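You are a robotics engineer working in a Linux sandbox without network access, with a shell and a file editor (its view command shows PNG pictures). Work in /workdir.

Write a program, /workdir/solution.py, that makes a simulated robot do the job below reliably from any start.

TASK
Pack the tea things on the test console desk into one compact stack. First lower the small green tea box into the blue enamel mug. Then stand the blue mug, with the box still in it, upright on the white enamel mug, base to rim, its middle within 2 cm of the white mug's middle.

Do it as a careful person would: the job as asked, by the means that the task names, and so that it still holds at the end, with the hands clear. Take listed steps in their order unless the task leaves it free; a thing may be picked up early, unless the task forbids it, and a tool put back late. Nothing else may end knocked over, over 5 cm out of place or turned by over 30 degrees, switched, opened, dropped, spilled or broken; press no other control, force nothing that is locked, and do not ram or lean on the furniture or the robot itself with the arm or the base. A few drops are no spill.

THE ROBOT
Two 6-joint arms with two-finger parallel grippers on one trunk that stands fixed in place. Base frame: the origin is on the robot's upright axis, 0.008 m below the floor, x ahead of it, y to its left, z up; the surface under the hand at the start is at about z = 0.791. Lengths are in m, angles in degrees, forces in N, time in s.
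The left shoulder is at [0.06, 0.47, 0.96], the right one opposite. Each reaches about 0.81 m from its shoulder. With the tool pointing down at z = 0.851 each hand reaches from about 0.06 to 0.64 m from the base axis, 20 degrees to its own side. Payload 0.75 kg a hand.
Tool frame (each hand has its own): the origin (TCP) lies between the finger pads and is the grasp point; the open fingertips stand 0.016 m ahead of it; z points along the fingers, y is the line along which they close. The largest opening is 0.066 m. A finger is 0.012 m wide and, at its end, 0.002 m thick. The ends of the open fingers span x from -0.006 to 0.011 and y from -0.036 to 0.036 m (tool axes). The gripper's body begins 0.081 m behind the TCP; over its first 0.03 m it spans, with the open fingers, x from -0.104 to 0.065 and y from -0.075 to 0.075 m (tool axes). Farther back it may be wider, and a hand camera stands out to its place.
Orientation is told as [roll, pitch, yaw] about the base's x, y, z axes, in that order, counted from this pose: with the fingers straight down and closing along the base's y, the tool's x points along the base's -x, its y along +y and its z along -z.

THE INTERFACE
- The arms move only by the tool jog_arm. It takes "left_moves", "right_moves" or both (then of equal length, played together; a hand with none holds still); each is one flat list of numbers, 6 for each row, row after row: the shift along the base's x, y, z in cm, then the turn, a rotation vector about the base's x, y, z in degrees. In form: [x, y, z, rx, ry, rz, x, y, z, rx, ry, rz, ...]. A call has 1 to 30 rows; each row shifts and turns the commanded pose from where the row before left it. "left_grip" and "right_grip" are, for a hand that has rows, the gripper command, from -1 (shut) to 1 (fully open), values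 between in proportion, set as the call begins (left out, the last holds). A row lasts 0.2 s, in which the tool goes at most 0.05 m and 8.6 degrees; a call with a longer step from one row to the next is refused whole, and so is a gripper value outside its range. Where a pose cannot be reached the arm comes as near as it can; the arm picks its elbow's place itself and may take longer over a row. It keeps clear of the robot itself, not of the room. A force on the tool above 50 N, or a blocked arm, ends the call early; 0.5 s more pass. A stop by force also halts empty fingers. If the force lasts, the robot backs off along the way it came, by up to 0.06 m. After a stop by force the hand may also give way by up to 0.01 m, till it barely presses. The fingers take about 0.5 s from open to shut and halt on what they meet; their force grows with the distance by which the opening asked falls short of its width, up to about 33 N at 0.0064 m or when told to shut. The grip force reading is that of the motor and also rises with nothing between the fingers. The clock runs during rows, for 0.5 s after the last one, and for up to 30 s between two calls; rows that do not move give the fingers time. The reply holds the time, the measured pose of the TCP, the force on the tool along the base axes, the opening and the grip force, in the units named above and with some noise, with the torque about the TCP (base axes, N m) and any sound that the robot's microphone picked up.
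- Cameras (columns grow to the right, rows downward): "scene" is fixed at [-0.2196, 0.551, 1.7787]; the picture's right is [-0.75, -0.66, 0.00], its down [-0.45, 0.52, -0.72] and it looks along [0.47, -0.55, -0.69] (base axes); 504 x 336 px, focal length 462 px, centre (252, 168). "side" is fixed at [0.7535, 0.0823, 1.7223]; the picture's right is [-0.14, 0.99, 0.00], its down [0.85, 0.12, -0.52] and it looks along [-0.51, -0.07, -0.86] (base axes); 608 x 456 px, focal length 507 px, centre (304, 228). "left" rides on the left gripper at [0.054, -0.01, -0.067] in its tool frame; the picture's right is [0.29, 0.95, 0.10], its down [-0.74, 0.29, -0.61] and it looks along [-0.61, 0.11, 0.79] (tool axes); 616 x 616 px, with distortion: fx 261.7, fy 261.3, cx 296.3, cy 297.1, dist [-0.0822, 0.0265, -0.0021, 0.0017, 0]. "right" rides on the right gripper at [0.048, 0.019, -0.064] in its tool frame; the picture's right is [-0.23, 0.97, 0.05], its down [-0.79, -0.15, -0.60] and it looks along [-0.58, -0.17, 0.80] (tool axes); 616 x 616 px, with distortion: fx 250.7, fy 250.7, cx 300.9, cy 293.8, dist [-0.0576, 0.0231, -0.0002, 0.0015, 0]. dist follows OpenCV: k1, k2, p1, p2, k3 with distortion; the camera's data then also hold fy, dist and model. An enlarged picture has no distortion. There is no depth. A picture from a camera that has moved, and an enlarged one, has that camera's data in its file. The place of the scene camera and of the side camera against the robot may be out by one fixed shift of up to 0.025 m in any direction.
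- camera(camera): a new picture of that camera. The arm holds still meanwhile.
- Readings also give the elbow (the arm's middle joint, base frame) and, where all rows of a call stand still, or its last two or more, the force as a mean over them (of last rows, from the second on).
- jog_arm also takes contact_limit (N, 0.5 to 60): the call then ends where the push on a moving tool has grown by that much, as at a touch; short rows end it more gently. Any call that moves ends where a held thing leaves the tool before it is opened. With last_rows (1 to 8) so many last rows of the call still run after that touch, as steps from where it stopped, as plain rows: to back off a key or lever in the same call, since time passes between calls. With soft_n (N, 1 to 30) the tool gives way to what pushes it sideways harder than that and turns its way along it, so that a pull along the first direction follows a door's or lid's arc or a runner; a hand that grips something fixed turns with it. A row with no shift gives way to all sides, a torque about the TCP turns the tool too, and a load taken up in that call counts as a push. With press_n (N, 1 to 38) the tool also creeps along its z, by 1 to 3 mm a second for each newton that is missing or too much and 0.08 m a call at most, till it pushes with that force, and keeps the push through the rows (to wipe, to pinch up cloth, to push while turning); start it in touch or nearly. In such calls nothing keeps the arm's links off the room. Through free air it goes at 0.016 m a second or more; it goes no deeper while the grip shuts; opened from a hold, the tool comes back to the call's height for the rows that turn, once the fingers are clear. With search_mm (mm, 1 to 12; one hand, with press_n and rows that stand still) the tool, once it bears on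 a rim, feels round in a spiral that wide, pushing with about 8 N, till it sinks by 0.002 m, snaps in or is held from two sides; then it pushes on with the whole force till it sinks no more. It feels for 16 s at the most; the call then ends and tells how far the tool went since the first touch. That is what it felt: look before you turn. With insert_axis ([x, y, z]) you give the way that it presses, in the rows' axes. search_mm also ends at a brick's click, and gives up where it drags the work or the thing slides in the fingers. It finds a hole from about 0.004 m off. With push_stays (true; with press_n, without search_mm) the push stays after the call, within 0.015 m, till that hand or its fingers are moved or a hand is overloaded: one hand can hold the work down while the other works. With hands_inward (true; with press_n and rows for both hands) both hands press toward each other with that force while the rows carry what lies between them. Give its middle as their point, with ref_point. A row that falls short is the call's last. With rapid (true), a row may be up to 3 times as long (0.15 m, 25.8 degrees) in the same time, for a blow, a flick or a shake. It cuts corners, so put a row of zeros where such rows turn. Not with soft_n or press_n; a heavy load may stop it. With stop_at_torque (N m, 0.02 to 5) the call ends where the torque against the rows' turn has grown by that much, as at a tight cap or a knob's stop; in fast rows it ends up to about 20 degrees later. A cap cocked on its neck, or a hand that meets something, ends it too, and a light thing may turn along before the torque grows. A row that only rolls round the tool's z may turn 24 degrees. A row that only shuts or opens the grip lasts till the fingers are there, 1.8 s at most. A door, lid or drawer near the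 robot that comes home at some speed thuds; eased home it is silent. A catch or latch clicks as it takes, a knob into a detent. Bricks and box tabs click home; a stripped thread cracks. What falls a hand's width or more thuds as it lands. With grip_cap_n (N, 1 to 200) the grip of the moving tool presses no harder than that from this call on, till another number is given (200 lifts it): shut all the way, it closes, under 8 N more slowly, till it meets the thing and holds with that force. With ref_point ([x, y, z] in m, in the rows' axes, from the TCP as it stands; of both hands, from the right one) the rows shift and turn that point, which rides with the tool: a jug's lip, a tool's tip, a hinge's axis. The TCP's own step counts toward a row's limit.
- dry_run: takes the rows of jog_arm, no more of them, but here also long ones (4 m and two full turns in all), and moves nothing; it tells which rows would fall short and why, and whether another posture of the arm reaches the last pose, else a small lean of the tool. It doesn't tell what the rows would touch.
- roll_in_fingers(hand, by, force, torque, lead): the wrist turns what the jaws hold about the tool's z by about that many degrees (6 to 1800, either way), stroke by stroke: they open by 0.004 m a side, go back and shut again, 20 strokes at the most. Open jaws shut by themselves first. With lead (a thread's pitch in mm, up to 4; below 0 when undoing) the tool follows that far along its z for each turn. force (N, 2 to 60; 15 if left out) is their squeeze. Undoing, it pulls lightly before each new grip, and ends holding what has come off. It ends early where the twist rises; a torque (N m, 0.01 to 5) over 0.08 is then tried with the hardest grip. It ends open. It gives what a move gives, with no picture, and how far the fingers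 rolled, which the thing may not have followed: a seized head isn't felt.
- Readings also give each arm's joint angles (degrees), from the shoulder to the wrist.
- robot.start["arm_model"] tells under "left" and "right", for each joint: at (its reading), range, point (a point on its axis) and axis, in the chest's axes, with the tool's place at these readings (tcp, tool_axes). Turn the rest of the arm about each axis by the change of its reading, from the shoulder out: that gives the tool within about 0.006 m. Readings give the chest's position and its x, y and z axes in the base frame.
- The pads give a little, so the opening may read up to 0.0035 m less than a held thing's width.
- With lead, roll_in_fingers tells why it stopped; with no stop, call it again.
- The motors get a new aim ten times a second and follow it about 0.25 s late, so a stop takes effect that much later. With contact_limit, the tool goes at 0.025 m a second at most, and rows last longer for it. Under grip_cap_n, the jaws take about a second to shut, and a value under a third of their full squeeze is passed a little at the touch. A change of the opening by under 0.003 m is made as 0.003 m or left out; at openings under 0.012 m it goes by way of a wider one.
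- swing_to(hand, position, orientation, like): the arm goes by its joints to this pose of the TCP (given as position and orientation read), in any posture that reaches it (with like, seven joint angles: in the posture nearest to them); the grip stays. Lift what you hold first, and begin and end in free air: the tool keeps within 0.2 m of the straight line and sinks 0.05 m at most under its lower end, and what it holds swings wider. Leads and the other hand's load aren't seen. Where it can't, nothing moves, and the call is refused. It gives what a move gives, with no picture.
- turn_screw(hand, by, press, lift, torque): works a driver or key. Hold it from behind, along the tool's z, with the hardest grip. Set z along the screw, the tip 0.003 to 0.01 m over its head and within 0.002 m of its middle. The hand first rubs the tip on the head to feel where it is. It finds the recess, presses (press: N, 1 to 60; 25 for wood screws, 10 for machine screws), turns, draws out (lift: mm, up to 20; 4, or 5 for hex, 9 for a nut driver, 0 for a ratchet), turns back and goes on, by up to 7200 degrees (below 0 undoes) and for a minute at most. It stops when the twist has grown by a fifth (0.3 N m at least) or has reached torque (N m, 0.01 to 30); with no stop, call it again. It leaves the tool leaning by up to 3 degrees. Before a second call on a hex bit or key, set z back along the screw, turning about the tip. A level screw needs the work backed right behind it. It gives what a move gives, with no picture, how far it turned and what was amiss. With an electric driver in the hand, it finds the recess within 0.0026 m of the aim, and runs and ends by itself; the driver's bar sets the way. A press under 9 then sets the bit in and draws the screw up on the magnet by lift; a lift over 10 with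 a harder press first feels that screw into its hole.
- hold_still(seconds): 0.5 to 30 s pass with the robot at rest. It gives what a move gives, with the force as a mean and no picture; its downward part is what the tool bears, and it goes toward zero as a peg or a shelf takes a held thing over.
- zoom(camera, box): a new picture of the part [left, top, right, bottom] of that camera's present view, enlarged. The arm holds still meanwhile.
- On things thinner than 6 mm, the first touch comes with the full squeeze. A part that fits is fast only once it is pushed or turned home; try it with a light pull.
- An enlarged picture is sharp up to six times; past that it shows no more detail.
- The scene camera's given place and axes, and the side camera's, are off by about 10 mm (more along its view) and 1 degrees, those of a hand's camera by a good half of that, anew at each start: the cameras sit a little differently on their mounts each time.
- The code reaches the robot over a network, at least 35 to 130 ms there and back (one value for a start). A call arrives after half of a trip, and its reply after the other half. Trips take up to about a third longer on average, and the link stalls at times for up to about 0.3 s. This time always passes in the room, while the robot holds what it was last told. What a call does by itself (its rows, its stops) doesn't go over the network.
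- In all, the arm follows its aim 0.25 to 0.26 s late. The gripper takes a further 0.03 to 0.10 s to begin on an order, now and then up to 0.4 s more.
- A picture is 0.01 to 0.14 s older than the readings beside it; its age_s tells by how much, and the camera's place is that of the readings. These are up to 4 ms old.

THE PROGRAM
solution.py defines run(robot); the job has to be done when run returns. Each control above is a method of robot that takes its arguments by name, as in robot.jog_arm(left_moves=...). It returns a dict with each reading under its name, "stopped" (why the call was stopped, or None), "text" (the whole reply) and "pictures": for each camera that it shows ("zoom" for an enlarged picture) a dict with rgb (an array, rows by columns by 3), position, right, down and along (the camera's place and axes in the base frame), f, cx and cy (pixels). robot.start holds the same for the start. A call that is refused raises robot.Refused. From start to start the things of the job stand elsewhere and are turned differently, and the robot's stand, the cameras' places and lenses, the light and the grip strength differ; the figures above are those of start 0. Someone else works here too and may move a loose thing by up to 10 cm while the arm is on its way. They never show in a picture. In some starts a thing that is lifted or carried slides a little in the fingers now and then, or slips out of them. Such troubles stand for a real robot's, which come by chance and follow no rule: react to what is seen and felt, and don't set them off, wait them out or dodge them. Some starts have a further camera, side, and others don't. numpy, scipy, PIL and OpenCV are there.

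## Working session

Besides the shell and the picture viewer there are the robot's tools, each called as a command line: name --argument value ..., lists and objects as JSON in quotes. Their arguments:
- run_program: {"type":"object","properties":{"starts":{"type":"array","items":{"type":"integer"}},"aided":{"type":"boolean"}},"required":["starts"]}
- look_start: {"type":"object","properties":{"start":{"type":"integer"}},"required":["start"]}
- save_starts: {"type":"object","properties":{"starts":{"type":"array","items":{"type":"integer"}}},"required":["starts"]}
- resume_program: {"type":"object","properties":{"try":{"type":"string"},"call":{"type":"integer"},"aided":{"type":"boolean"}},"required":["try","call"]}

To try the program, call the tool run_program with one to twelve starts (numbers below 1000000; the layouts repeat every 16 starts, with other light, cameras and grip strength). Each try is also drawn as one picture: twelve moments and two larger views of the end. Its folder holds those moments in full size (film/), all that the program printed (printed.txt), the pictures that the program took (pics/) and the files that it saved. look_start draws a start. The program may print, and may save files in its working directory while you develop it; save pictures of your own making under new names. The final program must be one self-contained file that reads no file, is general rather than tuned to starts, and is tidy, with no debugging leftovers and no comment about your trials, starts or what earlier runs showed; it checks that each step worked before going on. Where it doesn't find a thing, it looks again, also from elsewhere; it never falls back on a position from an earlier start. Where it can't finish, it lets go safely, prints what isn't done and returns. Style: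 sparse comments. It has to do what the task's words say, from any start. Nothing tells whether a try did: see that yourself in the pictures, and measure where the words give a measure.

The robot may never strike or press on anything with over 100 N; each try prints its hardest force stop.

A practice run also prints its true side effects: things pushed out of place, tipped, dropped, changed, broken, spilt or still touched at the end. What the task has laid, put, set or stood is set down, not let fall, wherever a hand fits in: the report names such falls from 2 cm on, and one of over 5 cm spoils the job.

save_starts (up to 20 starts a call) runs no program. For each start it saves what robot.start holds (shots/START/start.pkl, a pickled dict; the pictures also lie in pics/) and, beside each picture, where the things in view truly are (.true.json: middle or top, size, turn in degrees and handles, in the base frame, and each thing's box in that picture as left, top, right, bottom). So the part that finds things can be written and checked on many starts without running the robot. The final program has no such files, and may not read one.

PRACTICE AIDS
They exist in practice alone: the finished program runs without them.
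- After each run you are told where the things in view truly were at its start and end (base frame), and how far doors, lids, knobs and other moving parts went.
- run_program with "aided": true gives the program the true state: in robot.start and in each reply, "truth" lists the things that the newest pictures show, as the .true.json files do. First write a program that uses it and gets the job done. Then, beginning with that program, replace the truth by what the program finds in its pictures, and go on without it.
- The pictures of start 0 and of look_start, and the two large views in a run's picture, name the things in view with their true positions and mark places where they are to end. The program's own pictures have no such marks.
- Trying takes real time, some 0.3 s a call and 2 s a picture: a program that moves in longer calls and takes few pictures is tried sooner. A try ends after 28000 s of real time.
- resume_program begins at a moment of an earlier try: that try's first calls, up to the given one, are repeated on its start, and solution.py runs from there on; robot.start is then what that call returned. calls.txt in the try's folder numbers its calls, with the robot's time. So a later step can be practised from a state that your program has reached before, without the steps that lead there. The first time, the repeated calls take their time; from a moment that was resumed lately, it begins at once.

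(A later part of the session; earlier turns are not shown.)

run_program --starts '[24,28,29,31,32,33,34,35]' --aided true

```text
start 24: the program ran to its end; ended at 289 s after 221 calls; force stops 0; side effects: none; picture: runs/014_start24/film.png
truly, at the start (base frame, m): small tea box middle [0.544, 0.218, 0.758], turned 130.0 degrees; enamel mug middle [0.285, 0.11, 0.756], turned -32.0 degrees; enamel mug middle [0.301, -0.249, 0.756], turned -20.0 degrees; lid middle [0.45, 0.266, 0.881], turned -43.0 degrees; glass tea flask middle [0.45, 0.266, 0.804], turned -43.0 degrees; keyboard middle [0.453, -0.228, 0.729], turned -88.0 degrees
truly, at the end (base frame, m): small tea box middle [0.287, -0.246, 0.836], turned 96.0 degrees; enamel mug middle [0.299, -0.251, 0.83], turned -31.0 degrees; enamel mug middle [0.3, -0.249, 0.756], turned -20.0 degrees; lid middle [0.45, 0.266, 0.881], turned -43.0 degrees; keyboard middle [0.453, -0.228, 0.729], turned -88.0 degrees; tied red test lead middle [0.296, -0.552, 0.725], turned -57.0 degrees
truly, parts that move: test console line selector turns from 0 (shut) to 120 (open) degrees: 60 at the start, 60 to 60 on the way, 60 at the end; test console log button slides from 0 (shut) to 4 (open) mm: -0 at the start, -0 to -0 on the way, -0 at the end; test console print button slides from 0 (shut) to 4 (open) mm: -0 at the start, -0 to -0 on the way, -0 at the end; test console clear button slides from 0 (shut) to 4 (open) mm: -0 at the start, -0 to -0 on the way, -0 at the end; test console all stop button slides from 0 (shut) to 4 (open) mm: -0 at the start, -0 to -0 on the way, -0 at the end
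Starting over: the tea box is not where it was expected
Trying again: the tea box or the blue mug is not where it was expected
Starting over: the blue mug is not where it was expected
Trying again: the blue mug or the white mug is not where it was expected
Done: the tea box is in the blue mug
Done: the blue mug stands on the white mug

start 28: the program ran to its end; ended at 311 s after 214 calls; force stops 0; side effects: none; picture: runs/014_start28/film.png
truly, at the start (base frame, m): small tea box middle [0.475, -0.029, 0.747], turned 108.0 degrees; enamel mug middle [0.363, 0.024, 0.745], turned -35.0 degrees; enamel mug middle [0.245, -0.158, 0.745], turned 170.0 degrees; lid middle [0.476, 0.202, 0.868], turned -44.0 degrees; glass tea flask middle [0.476, 0.202, 0.793], turned -44.0 degrees; keyboard middle [0.422, -0.297, 0.72], turned -96.0 degrees; test console line selector middle [0.501, -0.437, 0.822], turned to 60.0 degrees (shut 0.0, open 120.0); test console log button middle [0.491, -0.532, 0.813], slid to -0.0 (shut 0.0, open 0.004)
truly, at the end (base frame, m): small tea box middle [0.395, -0.02, 0.751], turned 97.0 degrees; enamel mug middle [0.407, -0.028, 0.745], turned -37.0 degrees; enamel mug middle [0.245, -0.158, 0.745], turned 170.0 degrees; tied red test lead middle [0.239, -0.552, 0.715], turned -35.0 degrees; test console log button middle [0.491, -0.532, 0.813], slid to -0.0 (shut 0.0, open 0.004); test console print button middle [0.486, -0.589, 0.813], slid to -0.0 (shut 0.0, open 0.004); test console line selector middle [0.501, -0.437, 0.822], turned to 60.0 degrees (shut 0.0, open 120.0); test console clear button middle [0.48, -0.645, 0.813], slid to -0.0 (shut 0.0, open 0.004); tied black test lead middle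 [0.208, -0.698, 0.715], turned 4.0 degrees; computer mouse middle [0.375, -0.669, 0.726], turned -68.0 degrees; test console all stop button middle [0.474, -0.707, 0.813], slid to -0.0 (shut 0.0, open 0.004); lid middle [0.476, 0.202, 0.868], turned -44.0 degrees; keyboard middle [0.422, -0.297, 0.72], turned -96.0 degrees
truly, parts that move: test console line selector turns from 0 (shut) to 120 (open) degrees: 60 at the start, 60 to 60 on the way, 60 at the end; test console log button slides from 0 (shut) to 4 (open) mm: -0 at the start, -0 to -0 on the way, -0 at the end; test console print button slides from 0 (shut) to 4 (open) mm: -0 at the start, -0 to -0 on the way, -0 at the end; test console clear button slides from 0 (shut) to 4 (open) mm: -0 at the start, -0 to -0 on the way, -0 at the end; test console all stop button slides from 0 (shut) to 4 (open) mm: -0 at the start, -0 to -0 on the way, -0 at the end
Starting over: the tea box is not where it was expected
Starting over: something next to the tea box has moved
Starting over: the blue mug is not where it was expected
Starting over: the tea box can't be seen
Starting over: the tea box can't be seen
Starting over: no safe way to move the tea box was found
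Not done: the tea box is in the blue mug
Not done: the blue mug stands on the white mug

start 29: the program ran to its end; ended at 283 s after 231 calls; force stops 0; side effects: none; picture: runs/014_start29/film.png
truly, at the start (base frame, m): small tea box middle [0.419, 0.131, 0.738], turned 103.0 degrees; enamel mug middle [0.418, -0.063, 0.735], turned 3.0 degrees; enamel mug middle [0.614, -0.26, 0.735], turned -58.0 degrees; lid middle [0.365, 0.214, 0.859], turned -59.0 degrees; glass tea flask middle [0.365, 0.214, 0.784], turned -59.0 degrees
truly, at the end (base frame, m): small tea box middle [0.4, -0.064, 0.741], turned -161.0 degrees; enamel mug middle [0.416, -0.063, 0.735], turned 3.0 degrees; enamel mug middle [0.614, -0.26, 0.735], turned -58.0 degrees; lid middle [0.365, 0.214, 0.859], turned -59.0 degrees; glass tea flask middle [0.365, 0.214, 0.784], turned -59.0 degrees
truly, parts that move: test console computer door turns from 0 (shut) to 100 (open) degrees: 0 at the start, 0 to 0 on the way, 0 at the end; test console line selector turns from 0 (shut) to 120 (open) degrees: 60 at the start, 60 to 60 on the way, 60 at the end
Starting over: the tea box is not where it was expected
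Trying again: the tea box or the blue mug is not where it was expected
Starting over: the blue mug is not where it was expected
Starting over: the blue mug and the tea box can't be seen
Starting over: the blue mug and the tea box can't be seen
Starting over: the blue mug and the tea box can't be seen
Not done: the tea box is in the blue mug
Not done: the blue mug stands on the white mug

start 31: the program ran to its end; ended at 562 s after 431 calls; force stops 0; side effects: none; picture: runs/014_start31/film.png
truly, at the start (base frame, m): small tea box middle [0.434, 0.141, 0.748], turned -2.0 degrees; enamel mug middle [0.338, 0.186, 0.745], turned -44.0 degrees; enamel mug middle [0.298, -0.045, 0.745], turned -163.0 degrees; lid middle [0.424, 0.349, 0.866], turned -66.0 degrees; glass tea flask middle [0.424, 0.349, 0.792], turned -66.0 degrees; keyboard middle [0.473, -0.168, 0.721], turned -84.0 degrees; test console log button middle [0.567, -0.37, 0.812], slid to -0.0 (shut 0.0, open 0.004)
truly, at the end (base frame, m): small tea box middle [0.317, 0.211, 0.751], turned 7.0 degrees; enamel mug middle [0.328, 0.2, 0.745], turned -45.0 degrees; enamel mug middle [0.298, -0.045, 0.745], turned -163.0 degrees; lid middle [0.424, 0.349, 0.866], turned -66.0 degrees; tied red test lead middle [0.263, -0.495, 0.715], turned -68.0 degrees; tied black test lead middle [0.338, -0.616, 0.715], turned -58.0 degrees; glass tea flask middle [0.424, 0.349, 0.792], turned -66.0 degrees; computer mouse middle [0.442, -0.523, 0.724], turned -90.0 degrees; test console clear button middle [0.576, -0.483, 0.812], slid to -0.0 (shut 0.0, open 0.004); test console all stop button middle [0.581, -0.544, 0.812], slid to -0.0 (shut 0.0, open 0.004); test console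 print button middle [0.572, -0.427, 0.812], slid to -0.0 (shut 0.0, open 0.004); test console log button middle [0.567, -0.37, 0.812], slid to -0.0 (shut 0.0, open 0.004)
truly, parts that move: test console log button slides from 0 (shut) to 4 (open) mm: -0 at the start, -0 to -0 on the way, -0 at the end; test console print button slides from 0 (shut) to 4 (open) mm: -0 at the start, -0 to -0 on the way, -0 at the end; test console line selector turns from 0 (shut) to 120 (open) degrees: 60 at the start, 60 to 60 on the way, 60 at the end; test console clear button slides from 0 (shut) to 4 (open) mm: -0 at the start, -0 to -0 on the way, -0 at the end; test console all stop button slides from 0 (shut) to 4 (open) mm: -0 at the start, -0 to -0 on the way, -0 at the end
Starting over: the tea box is not where it was expected
Starting over: stopped in row 5 (left hand): the held thing left the tool; the commanded pose is now the measured one
Trying again: the tea box does not go down into its place
Trying again: the tea box or the blue mug is not where it was expected
Putting the tea box down for a new hold.
Starting over: the blue mug is not where it was expected
Starting over: the blue mug can't be seen
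Starting over: the blue mug can't be seen
Starting over: the blue mug can't be seen
Not done: the tea box is in the blue mug
Not done: the blue mug stands on the white mug

start 32: the program ran to its end; ended at 529 s after 403 calls; force stops 0; side effects: none; picture: runs/014_start32/film.png
truly, at the start (base frame, m): small tea box middle [0.571, 0.063, 0.836], turned -115.0 degrees; enamel mug middle [0.288, 0.108, 0.834], turned -41.0 degrees; enamel mug middle [0.394, -0.104, 0.834], turned -123.0 degrees; lid middle [0.529, 0.295, 0.97], turned -69.0 degrees; glass tea flask middle [0.529, 0.295, 0.886], turned -69.0 degrees; keyboard middle [0.566, -0.251, 0.806], turned -86.0 degrees
truly, at the end (base frame, m): small tea box middle [0.409, -0.089, 0.92], turned 110.0 degrees; enamel mug middle [0.393, -0.104, 0.914], turned -126.0 degrees; enamel mug middle [0.394, -0.104, 0.834], turned -123.0 degrees; lid middle [0.529, 0.295, 0.97], turned -69.0 degrees; tied red test lead middle [0.409, -0.47, 0.8], turned 63.0 degrees; glass tea flask middle [0.529, 0.295, 0.886], turned -69.0 degrees
truly, parts that move: test console line selector turns from 0 (shut) to 120 (open) degrees: 60 at the start, 60 to 60 on the way, 60 at the end; test console log button slides from 0 (shut) to 4 (open) mm: -0 at the start, -0 to -0 on the way, -0 at the end; test console print button slides from 0 (shut) to 4 (open) mm: -0 at the start, -0 to -0 on the way, -0 at the end; test console clear button slides from 0 (shut) to 4 (open) mm: -0 at the start, -0 to -0 on the way, -0 at the end
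Starting over: the tea box is not where it was expected
Starting over: stopped in row 5 (left hand): the held thing left the tool; the commanded pose is now the measured one
Starting over: the grasp missed the tea box
Starting over: the tea box is not where it was expected
Trying again: the tea box or the blue mug is not where it was expected
Putting the blue mug down for a new hold.
Starting over: stopped in row 5 (left hand): the held thing left the tool; the commanded pose is now the measured one
Starting over: stopped in row 4 (right hand): the held thing left the tool; the commanded pose is now the measured one
Starting over: the fingers did not get round the blue mug
Trying again: the blue mug or the white mug is not where it was expected
Done: the tea box is in the blue mug
Done: the blue mug stands on the white mug

start 33: the program ran to its end; ended at 435 s after 314 calls; force stops 0; side effects: none; picture: runs/014_start33/film.png
truly, at the start (base frame, m): small tea box middle [0.56, 0.061, 0.85], turned -93.0 degrees; enamel mug middle [0.406, 0.116, 0.848], turned -49.0 degrees; enamel mug middle [0.344, -0.174, 0.848], turned -79.0 degrees; lid middle [0.591, 0.322, 0.989], turned -116.0 degrees; glass tea flask middle [0.591, 0.322, 0.903], turned -116.0 degrees; keyboard middle [0.537, -0.234, 0.818], turned -94.0 degrees; test console line selector middle [0.638, -0.298, 0.935], turned to 60.0 degrees (shut 0.0, open 120.0)
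truly, at the end (base frame, m): 
truly, parts that move: test console line selector turns from 0 (shut) to 120 (open) degrees: 60 at the start, 60 to 60 on the way, 60 at the end; test console log button slides from 0 (shut) to 4 (open) mm: -0 at the start, -0 to -0 on the way, -0 at the end
Starting over: the tea box is not where it was expected
Starting over: stopped in row 4 (left hand): the held thing left the tool; the commanded pose is now the measured one
Trying again: the tea box or the blue mug is not where it was expected
Starting over: the blue mug is not where it was expected
Starting over: the blue mug and the tea box can't be seen
Starting over: the blue mug and the tea box can't be seen
Done: the tea box is in the blue mug
Done: the blue mug stands on the white mug

start 34: the program ran to its end; ended at 352 s after 295 calls; force stops 0; side effects: none; picture: runs/014_start34/film.png
truly, at the start (base frame, m): small tea box middle [0.459, 0.099, 0.744], turned 169.0 degrees; enamel mug middle [0.267, 0.041, 0.742], turned -53.0 degrees; enamel mug middle [0.268, -0.205, 0.742], turned 19.0 degrees; lid middle [0.419, 0.261, 0.879], turned -125.0 degrees; glass tea flask middle [0.419, 0.261, 0.797], turned -125.0 degrees; keyboard middle [0.43, -0.233, 0.717], turned -86.0 degrees
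truly, at the end (base frame, m): small tea box middle [0.26, -0.205, 0.819], turned 114.0 degrees; enamel mug middle [0.263, -0.199, 0.812], turned 45.0 degrees; enamel mug middle [0.269, -0.204, 0.742], turned 19.0 degrees; lid middle [0.419, 0.261, 0.879], turned -125.0 degrees; glass tea flask middle [0.419, 0.261, 0.797], turned -125.0 degrees; tied red test lead middle [0.3, -0.508, 0.711], turned -61.0 degrees; keyboard middle [0.436, -0.244, 0.717], turned -86.0 degrees; test console line selector middle [0.583, -0.327, 0.818], turned to 60.0 degrees (shut 0.0, open 120.0)
truly, parts that move: test console line selector turns from 0 (shut) to 120 (open) degrees: 60 at the start, 60 to 60 on the way, 60 at the end; test console log button slides from 0 (shut) to 4 (open) mm: -0 at the start, -0 to -0 on the way, -0 at the end; test console print button slides from 0 (shut) to 4 (open) mm: -0 at the start, -0 to -0 on the way, -0 at the end; test console clear button slides from 0 (shut) to 4 (open) mm: -0 at the start, -0 to -0 on the way, -0 at the end
Starting over: the tea box is not where it was expected
Trying again: the tea box or the blue mug is not where it was expected
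Starting over: the blue mug is not where it was expected
Trying again: the blue mug can't be set down with this hold
Trying again: the blue mug can't be set down with this hold
Trying again: the blue mug can't be set down with this hold
Trying again: the blue mug can't be set down with this hold
Putting the blue mug down for a new hold.
Trying again: the blue mug does not go down into its place
Putting the blue mug down for a new hold.
Trying again: the blue mug or the white mug is not where it was expected
Done: the tea box is in the blue mug
Done: the blue mug stands on the white mug

start 35: the program ran to its end; ended at 231 s after 192 calls; force stops 1, the hardest at 63 N; side effects: none; picture: runs/014_start35/film.png
truly, at the start (base frame, m): small tea box middle [0.494, 0.059, 0.74], turned 142.0 degrees; enamel mug middle [0.326, 0.02, 0.737], turned -46.0 degrees; enamel mug middle [0.295, -0.13, 0.737], turned -155.0 degrees; lid middle [0.521, 0.25, 0.876], turned -142.0 degrees; keyboard middle [0.49, -0.238, 0.711], turned -91.0 degrees; glass tea flask middle [0.521, 0.25, 0.794], turned -142.0 degrees; test console line selector middle [0.609, -0.343, 0.814], turned to 60.0 degrees (shut 0.0, open 120.0); tied red test lead middle [0.366, -0.462, 0.707], turned -18.0 degrees
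truly, at the end (base frame, m): small tea box middle [0.308, -0.119, 0.815], turned 11.0 degrees; enamel mug middle [0.302, -0.137, 0.809], turned -111.0 degrees; enamel mug middle [0.295, -0.13, 0.737], turned -155.0 degrees; tied red test lead middle [0.366, -0.462, 0.707], turned -18.0 degrees; lid middle [0.521, 0.25, 0.876], turned -142.0 degrees
truly, parts that move: test console line selector turns from 0 (shut) to 120 (open) degrees: 60 at the start, 60 to 60 on the way, 60 at the end; test console print button slides from 0 (shut) to 4 (open) mm: -0 at the start, -0 to -0 on the way, -0 at the end
Starting over: the tea box is not where it was expected
Starting over: stopped in row 4 (right hand): the force on the tool passed its limit at 63 N (the readings are from after the stop); the commanded pose is now the measured one
Done: the tea box is in the blue mug
Done: the blue mug stands on the white mug
```

```bash
cd /workdir && for s in 28 29; do echo == $s; cut -c1-200 runs/014_start$s/dbg.txt | tail -42; done; cat dev/upto.py; cat dev/pics.py
```

```text
== 28
  see blue: sc113/127 ri98/117 le104/118 | box: sc54/59 ri42/46 le45/48
  #119 blue [403.1 -26.5 738.4] y-40 t0.6 box [391.4 -17.5 747.2] y97 t0.7 white [ 243.3 -150.1  740. ] y150 t0.0 s0.907
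SHIFT ('move', 'blue', 'blue') [-28.1 -37.3   0.    0.    0.    0.3]
plan blue right False 1 1.6
route right 1 [223. 228. 224. 214. 198. 177. 152. 124.  95.  83.  81.  61.  41.  28.]
  see 
  #121 blue [375.1 -63.7 738.4] y-39 t0.6 box [363.3 -54.8 747.2] y97 t0.7 white [ 243.3 -150.1  740. ] y150 t0.0 s0.907
  see box: sc0/27x ri0/69x le0/49x | blue: sc0/82x ri0/86x le12/125x
  see box: sc0/35x ri0/73x le20/75x | blue: sc9/70x ri13/79x le23/118x
LOST ['box', 'blue']
  #124 white [ 243.3 -150.1  740. ] y150 t0.0 s0.907
SETBACK the blue mug is not where it was expected
route right 1 [ 60.  56.  52.  68.  73.  70.  82. 109. 136. 160. 182. 199. 210. 214.]
  see blue: sc0/128x ri111/133x le22/133x
  #134 white [ 243.3 -150.1  740. ] y150 t0.0 s0.907
  see blue: sc97/129 ri14/133x le78/102
handle blue -0.23 -0.34
  #142 blue [422.9 -46.9 701. ] y-39 t2.5 white [ 243.9 -150.6  740.5] y150 t0.0 s0.906
  see box: sc0/0x ri56/88x le56/85
  #150 blue [423.3 -47.3 699.7] y-39 t2.4 white [ 244.1 -150.7  739.7] y150 t0.0 s0.905
  see box: sc44/104x ri0/0x le0/0x
  #158 blue [424.2 -47.5 700.1] y-39 t2.3 white [ 244.7 -151.1  740. ] y150 t0.0 s0.906
SETBACK the tea box can't be seen
  #163 blue [424.2 -47.5 700.1] y-39 t2.3 white [ 244.7 -151.1  740. ] y150 t0.0 s0.906
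  see box: le47/95x
  #169 blue [425.2 -48.6 697.7] y-39 t2.2 white [ 244.7 -151.1  739.6] y150 t0.0 s0.906
  see box: sc0/0x ri26/81x le52/83x
  #177 blue [425.2 -48.6 697.7] y-39 t2.2 white [ 244.7 -151.1  739.6] y150 t0.0 s0.906
  see box: sc43/104x ri0/0x le0/0x
  #185 blue [425.9 -48.9 697.9] y-39 t2.2 white [ 245.1 -151.4  739.8] y150 t0.0 s0.907
SETBACK the tea box can't be seen
  see box: sc40/75x le58/102x
  #192 blue [426.3 -49.9 698. ] y-39 t2.2 white [ 245.9 -152.2  739.3] y150 t0.0 s0.905
  see box: le46/102x
  #198 blue [426.3 -50.  697.9] y-39 t2.2 white [ 245.8 -152.2  739.3] y150 t0.0 s0.905
  see box: le54/102x
  #204 blue [426.4 -50.2 697.8] y-39 t2.2 white [ 246.  -152.4  739.2] y150 t0.0 s0.905
  see box: ri0/2x le0/0x
  #211 blue [426.9 -50.7 697.7] y-39 t2.1 box [ 923.5 -659.1  727.2] y-91 t90.0 white [ 246.  -152.7  739.2] y150 t0.0 s0.906
relay inf inf [-586.4  581.1   14.8  -40.   102.4  102.3]
SETBACK no safe way to move the tea box was found
real 755 cpu 71
== 29
  see 
  #115 blue [515.6 -55.4 733.5] y9 t0.1 box [498.3 -58.6 742.2] y25 t1.1 white [ 613.  -262.4  734.6] y-57 t0.0 s0.891
  see box: sc0/49x ri0/61x le0/42x | blue: sc0/131x ri11/82x le15/90x
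  see box: sc0/49x ri0/61x le0/42x | blue: sc11/100x ri0/91x le21/112x
LOST ['box', 'blue']
  #118 white [ 613.  -262.4  734.6] y-57 t0.0 s0.891
SETBACK the blue mug is not where it was expected
route right 1 [ 73.  78.  89. 107. 119. 130. 117. 128. 132. 158. 181. 199. 211. 215.]
  see blue: sc16/132x ri0/130x le49/137x
  #128 white [ 613.  -262.4  734.6] y-57 t0.0 s0.891
  see blue: sc53/133x ri0/117x le0/131x
  see box: sc69/100x ri27/102x le57/100x
  #139 white [ 613.3 -262.2  734.6] y-57 t0.0 s0.891
  see blue: sc51/133x ri10/106x le0/130x
  #147 white [ 613.2 -262.2  734.6] y-57 t0.0 s0.891
  see blue: sc17/133x ri0/0x le46/132x
  see box: sc32/100x ri0/0x le55/100x
  #157 white [ 613.3 -262.   734.7] y-57 t0.0 s0.891
SETBACK the blue mug and the tea box can't be seen
  see blue: sc13/132x ri10/130x le58/136x
  #165 white [ 613.2 -262.   734.7] y-57 t0.0 s0.891
  see blue: sc54/135x ri17/120x le46/137x
  see box: sc69/100x ri27/102x le58/100x
  #176 white [ 613.6 -262.   734.7] y-57 t0.0 s0.891
  see blue: sc15/127x ri13/127x le52/132x
  #184 white [ 613.6 -262.   734.7] y-57 t0.0 s0.891
  see blue: sc55/133x ri0/95x le8/127x
  see box: sc38/100x ri0/0x le52/100x
  #194 white [ 613.6 -261.9  734.7] y-57 t0.0 s0.891
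SETBACK the blue mug and the tea box can't be seen
  see blue: sc15/131x ri9/130x le46/137x
  #202 white [ 613.6 -261.9  734.7] y-57 t0.0 s0.891
  see blue: sc0/132x ri16/123x le49/134x
  see box: sc70/100x ri27/102x le58/100x
  #213 white [ 614.7 -261.1  734.7] y-57 t0.0 s0.891
  see blue: sc56/134x ri12/108x le6/128x
  #221 white [ 614.7 -261.1  734.7] y-57 t0.0 s0.891
  see blue: sc55/134x ri0/75x le0/130x
  see box: sc41/100x ri0/0x le53/100x
  #231 white [ 615.1 -260.2  734.8] y-57 t0.0 s0.891
SETBACK the blue mug and the tea box can't be seen
real 441 cpu 57
# helper: world of a run at a call number (replays the run's own program)
exec(open('/workdir/dev/common.py').read())
def upto(run_,call):
    cache=f'/tmp/upto_{run_}_{call}.pkl'
    if not os.path.exists(cache):
        G={}
        src=open(glob.glob(f'/workdir/runs/{run_}')[0]+'/solution.py').read()
        exec(src[:src.rindex('# ======== development only')],G)
        G['dbg']=lambda *a:None; G['MM']=MM
        R=Replay(run_); R.log=R.log[:call+1]; jobs=[]
        init=G['Job'].__init__
        def new(s,r): jobs.append(s); init(s,r)
        G['Job'].__init__=new
        try: G['run'](R)
        except (R.End,RuntimeError) as e: print('end',e)
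        pickle.dump({k:v for k,v in jobs[0].world.__dict__.items() if k!='arms'},open(cache,'wb'))
    return world_of(pickle.load(open(cache,'rb')))
# pics.py run from to [cols]
exec(open('/workdir/dev/common.py').read())
if os.path.exists('/tmp/a.png'): os.remove('/tmp/a.png')
log=load(sys.argv[1]); a,b=int(sys.argv[2]),int(sys.argv[3]); cols=int(sys.argv[4]) if len(sys.argv)>4 else 2
mont([p['file'] for n,A,r in log[a:b+1] if not isinstance(r,str) for p in r['pictures'].values()],cols,1100//cols if cols<3 else 1400//cols)
```

View /workdir/runs/014_start29/film.png

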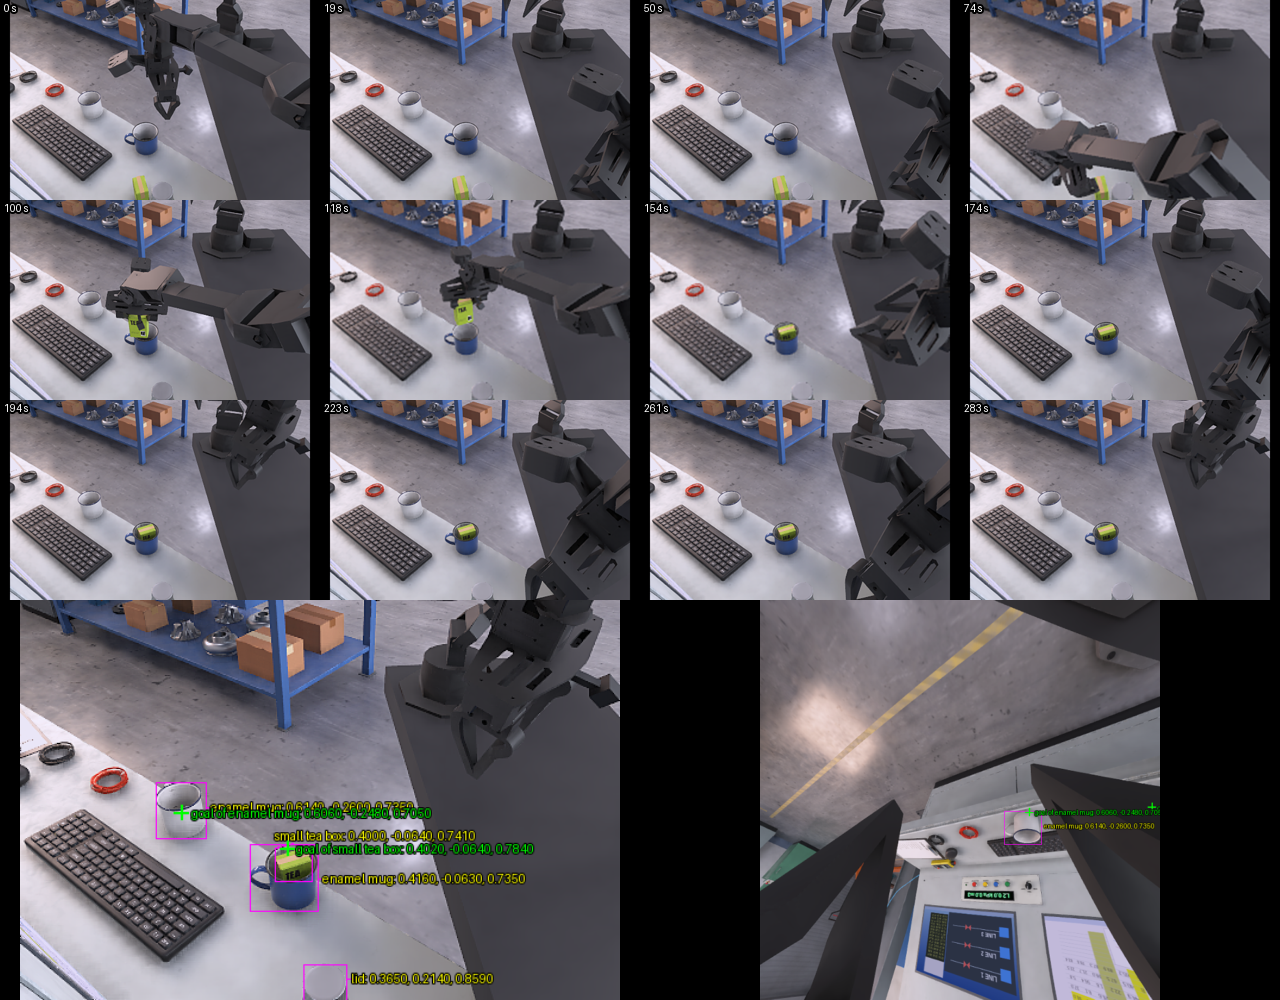

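```bash
cd /workdir && ls dev dev/cases | head -120 | tr '\n' ' '; echo; cat dev/logger.py; for f in dev/mkcases.py dev/searchsim.py dev/refind.py; do [ -f $f ] && echo "## $f" && cat $f; done; python3 dev/pics.py 014_start29 123 128 3
```

```text
dev: bench.py calls.py carve.py cases common.py dbg.py ed.py err.pkl err1.py err2.py err3.py err4.py exp1.py fing.py fing2.py fing3.py fing4.py flasksim.py force.py g8.py harvest.py kin0.py lag.py layouts.pkl layoutsim.py logger.py lyingsim.py mont.py panelsim.py pics.py plansim.py replay.py routedbg.py scen_drop.py scen_move.py searchsim.py shape.py upto.py  dev/cases: 006_start2.pkl 006_start6.pkl 007_start0.pkl 007_start1.pkl 007_start10.pkl 007_start13.pkl 007_start3.pkl 007_start5.pkl 007_start7.pkl 007_start8.pkl 


# ======== development only
import pickle as _pk, time as _time, traceback as _tb
class _Log:
    def __init__(s, robot):
        s.robot, s.start, s.Refused = robot, robot.start, robot.Refused; s.log=[('start',{},robot.start)]
    def __getattr__(s, n):
        def f(**k):
            try: r = getattr(s.robot, n)(**k)
            except s.robot.Refused as e:
                dbg('REFUSED', n, e); s.log.append((n,k,str(e))); raise
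            s.log.append((n, k, {**r,'pictures':{c:{a:b for a,b in p.items() if a!='rgb'} for c,p in r['pictures'].items()}}))
            if r.get('stopped'): dbg('STOPPED', r['stopped'])
            for key in r:
                if 'sound' in key or 'heard' in key: dbg('SOUND', key, r[key])
            return r
        return f
_F=[]
def dbg(*a):
    if not _F: _F.append(open('dbg.txt','w')); np.set_printoptions(precision=1,suppress=True,linewidth=200)
    print(*a,file=_F[0],flush=True)
MM=np.array([1000]*3+[1/DEG]*3)
_run=run
def run(robot):
    L=_Log(robot); t=_time.time(); c=_time.process_time()
    try: _run(L)
    finally:
        dbg('real',round(_time.time()-t),'cpu',round(_time.process_time()-c)); _pk.dump(L.log,open('log.pkl','wb'))
## dev/searchsim.py
# replays the first survey of each run with the current code
exec(open('/workdir/dev/common.py').read())
dbg=lambda *a:None
for f in sorted(sum((glob.glob('/workdir/runs/'+a) for a in sys.argv[2:]),[])):
    R=Replay(os.path.basename(f)); out=[]
    k=next(i for i,e in enumerate(R.log) if e[0]=='camera')
    if sys.argv[1]=='noside':
        R.start={**R.start,'pictures':{c:p for c,p in R.start['pictures'].items() if c!='side'}}
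        R.log=[e for e in R.log if e[1].get('camera')!='side']
    j=Job(R); j.world.reading=R.log[k-1][2]; R.k=k-1; t=time.time()
    try: j.search()
    except R.End as e: out.append(e)
    print(os.path.basename(f),j.missing(),round(j.world.size(),3),len(j.world.flasks),out,round(time.time()-t,1),end=' | ')
```

View /tmp/a.png

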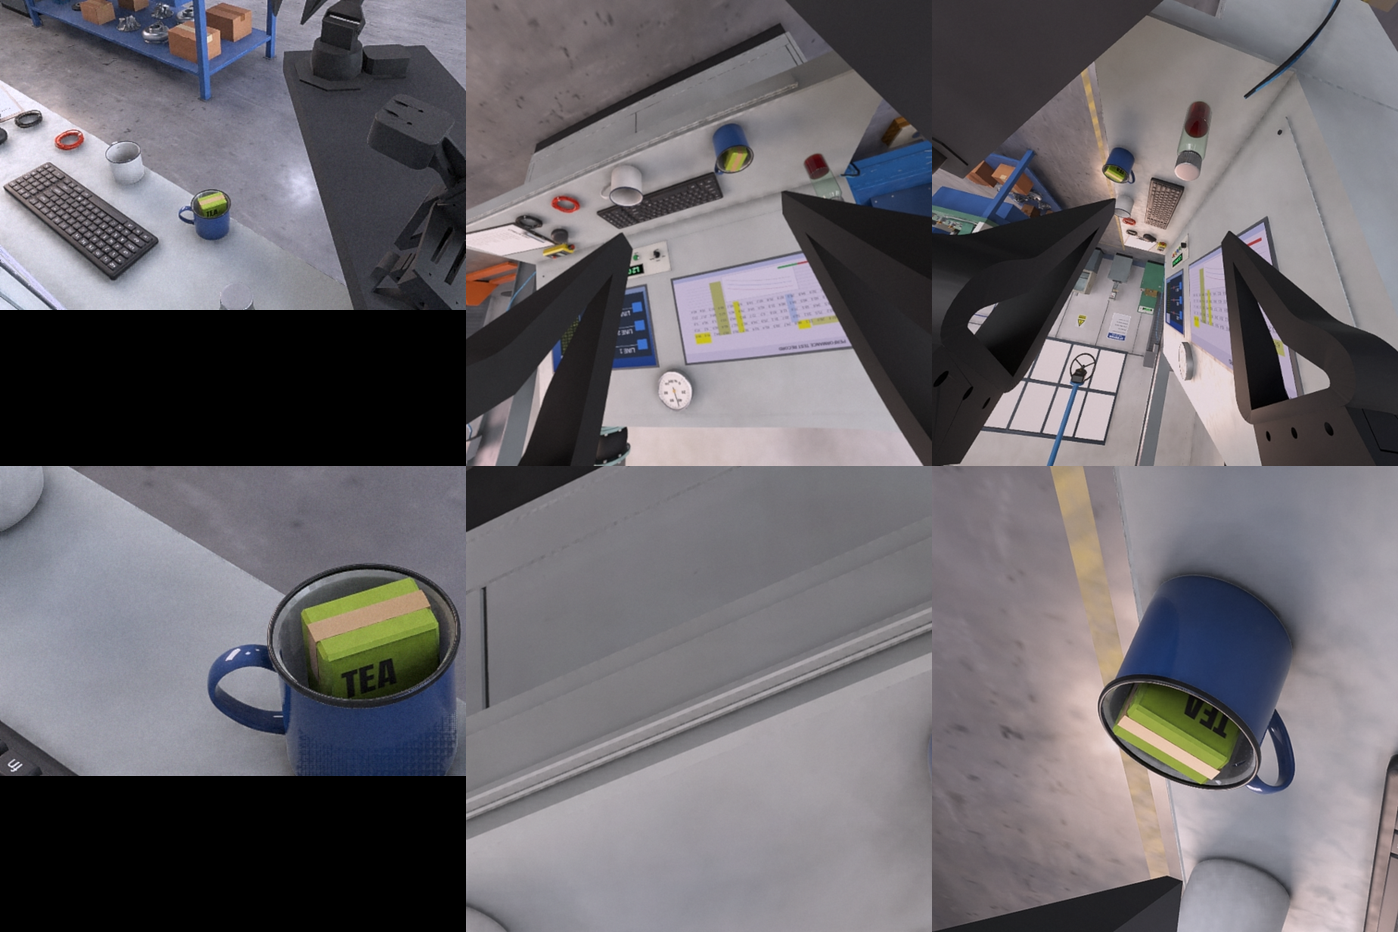

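```bash
cd /workdir && cut -c1-170 runs/014_start31/dbg.txt | grep -v '^route' | sed -n '28,135p' | grep -v '^  see'
```

```text
  #57 blue [336.8 186.2 744.3] y-42 t0.1 box [432.7 140.7 747.8] y-2 t0.2 white [295.9 -45.8 744.4] y-162 t0.0 s0.899
pick err [-0.9 -0.1 29.6 -0.1  0.4 -0.2]
  #65 blue [336.8 186.2 744.3] y-42 t0.1 box [432.7 140.6 747.8] y-2 t0.3 white [295.9 -45.8 744.3] y-162 t0.0 s0.899
pick err [ 0.7  1.1 -1.4 -0.  -0.1  0.1]
pick end [ 0.3 -0.3  0.6 -0.1  0.3 -0.1]
width 0.0322 0.0336 8.6
STOPPED stopped in row 5 (left hand): the held thing left the tool; the commanded pose is now the measured one
SETBACK stopped in row 5 (left hand): the held thing left the tool; the commanded pose is now the measured one
  #83 blue [336.8 185.9 744.6] y-42 t0.1 box [431.4 144.2 747.6] y-2 t0.1 white [295.8 -46.1 744.6] y-162 t0.0 s0.899
plan box left False 0 0.0
  #90 blue [337.  186.  744.4] y-42 t0.1 box [431.3 144.1 747.4] y-2 t0.1 white [295.8 -46.1 744.4] y-162 t0.0 s0.899
  #93 blue [336.8 186.  744.4] y-42 t0.1 box [431.5 144.  747.8] y-2 t0.2 white [295.7 -46.  744.5] y-162 t0.0 s0.899
pick err [ 4.2 -2.5 76.2 -1.3 -1.5  0.3]
  #101 blue [336.9 186.  744.5] y-42 t0.1 box [431.6 144.  748. ] y-2 t0.2 white [295.7 -46.  744.6] y-162 t0.0 s0.899
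pick err [-0.4  0.6 31.5 -0.   0.4 -0.2]
  #108 blue [336.9 186.  744.5] y-42 t0.1 box [431.6 144.  748.1] y-2 t0.3 white [295.7 -46.  744.6] y-162 t0.0 s0.899
pick err [-0.5 -0.2 -0.4 -0.2  0.1 -0. ]
pick end [-0.5 -0.2 -0.4 -0.2  0.1 -0. ]
width 0.0322 0.0336 7.4
SHIFT ('sits_well', 'box', 'blue') [-14.2 -28.2   0.    0.    0.    0.8]
  #113 blue [322.8 157.9 744.5] y-41 t0.1 box [432.8 143.4 791.1] y178 t0.6 white [295.7 -46.1 744.5] y-162 t0.0 s0.899
held [ 0.9 -0.  -1.4 -0.1  0.1  0.1] [ 0.9  0.  -1.4] 0.0322
  #118 blue [338.  186.3 744.7] y-35 t0.2 box [313.2 169.  871.6] y-41 t3.5 white [295.5 -46.  744.5] y-162 t0.0 s0.898
place err [-13.  -25.5 118.6   3.3   1.7  -6.5] 0.0322
  #126 blue [338.2 186.4 744.6] y-35 t0.2 box [321.1 199.  840.8] y-35 t1.4 white [295.6 -45.9 744.4] y-162 t0.0 s0.898
place err [-5.2  4.4 88.   1.1  1.2 -0.1] 0.0322
  #134 blue [338.2 186.4 744.5] y-35 t0.2 box [321.8 197.2 810.3] y-35 t28.7 white [295.5 -46.  744.3] y-162 t0.0 s0.898
final err [-4.5  2.7 57.6 15.2 24.7 -0.2] -0.0008
LOST ['box']
  #138 blue [338.2 186.4 744.5] y-35 t0.2 box [308.6 201.5 754.3] y-35 t4.5 white [295.5 -46.  744.3] y-162 t0.0 s0.898
final err [-17.7   6.9   1.5   1.8   4.4  -0.2] -0.0008
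LOST ['box']
  #142 blue [338.2 186.4 744.5] y-35 t0.2 box [308.3 203.8 749.5] y-35 t5.1 white [295.5 -46.  744.3] y-162 t0.0 s0.898
final err [-18.1   9.2  -3.2   2.2   4.8  -0. ] -0.0008
LOST ['box']
  #146 blue [338.2 186.4 744.5] y-35 t0.2 box [311.  204.3 747.4] y-35 t5.0 white [295.5 -46.  744.3] y-162 t0.0 s0.898
final err [-15.4   9.7  -5.3   2.6   4.5  -0.1] -0.0008
RETRY the tea box does not go down into its place
  #153 blue [338.2 186.4 744.5] y-35 t0.2 box [319.5 165.5 899.2] y-40 t17.7 white [295.6 -45.9 744.4] y-162 t0.0 s0.898
held [ -5.2   0.3 -32.7   1.2 -20.7  -1.1] [-10.5   0.2 -29.8] 0.0322
LOST ['box']
  #158 blue [314.3 199.1 745.2] y-33 t2.1 box [331.3 195.7 857.4] y-24 t10.2 white [292.8 -49.3 744.3] y-162 t0.0 s0.905
RETRY the tea box or the blue mug is not where it was expected
LOST ['box']
  #162 blue [314.3 199.1 745.2] y-33 t2.1 box [331.1 197.1 858.1] y-26 t12.7 white [292.8 -49.3 744.3] y-162 t0.0 s0.905
LOST ['box']
  #171 blue [314.3 199.3 744.6] y-33 t2.2 box [399.2  87.8 782.3] y176 t27.9 white [292.9 -49.2 743.9] y-162 t0.0 s0.905
place err [-19.1   4.8  35.5   2.3 -27.8  -0.6] 0.0322
  #179 blue [314.  199.6 744.7] y-34 t2.4 box [430.   87.6 774. ] y179 t3.7 white [292. -49. 744.] y-162 t0.0 s0.906
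final err [11.7  4.7 27.1 -0.8 -3.6  0.8] -1
  #183 blue [314.1 199.5 745.1] y-35 t2.5 box [424.2  84.3 749.4] y178 t1.2 white [291.9 -48.9 744.2] y-162 t0.0 s0.906
final err [ 5.9  1.3  2.3 -0.3 -1.2  0. ] -1
LOST ['box']
  #191 blue [313.3 201.1 745.5] y-31 t1.0 white [291.9 -48.8 744.8] y-162 t0.0 s0.906
  #198 blue [313.2 201.3 743.5] y-30 t0.9 box [414.5  81.  734.6] y-139 t90.1 white [293.2 -49.8 744.9] y-162 t0.0 s0.906
relay 15.769326179207912 16.69646806342474 [   0.8   51.3   -1.2   -0.    -0.1 -120. ]
plan box left False 41 0.5
  #204 blue [313.2 201.3 743.5] y-30 t0.9 box [414.5  81.  734.6] y-139 t90.1 white [293.2 -49.8 744.9] y-162 t0.0 s0.906
  #207 blue [313.5 201.3 743.5] y-31 t0.9 box [414.7  81.3 734.5] y-124 t90.1 white [293.5 -49.7 744.8] y-162 t0.0 s0.905
pick err [-24.6  -1.7  62.5   1.7   3.1  -0.6]
  #215 blue [313.5 201.4 743.5] y-31 t0.9 box [414.6  81.5 734.4] y-117 t90.2 white [293.5 -49.6 744.8] y-162 t0.0 s0.905
pick err [-18.    3.9  27.4   2.1   2.3  -0.4]
  #223 blue [313.5 201.4 743.4] y-31 t0.9 box [414.6  81.5 734.2] y-113 t90.1 white [293.6 -49.7 744.8] y-162 t0.0 s0.905
pick err [-3.1  0.5 -1.2  1.2  1.5 -0.4]
pick end [ 0.6 -1.8  5.2 -0.3  0.  -0.2]
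width 0.0325 0.0339 6.4
  #233 blue [313.5 201.4 743.6] y-31 t0.8 box [400.3  79.9 776.3] y-90 t90.0 white [293.6 -49.6 744.9] y-162 t0.0 s0.905
held [ 4.4  0.4  4.  -1.4  0.  -0.2] [ 5.9  0.2 -0.7] 0.0325
  #237 blue [313.6 202.3 743.6] y-27 t0.6 box [306.4 228.7 861. ] y-15 t10.2 white [293.7 -49.4 744.6] y-162 t0.0 s0.904
place err [  5.8  19.8 109.2   9.9  -2.6  -2.6] 0.0325
```

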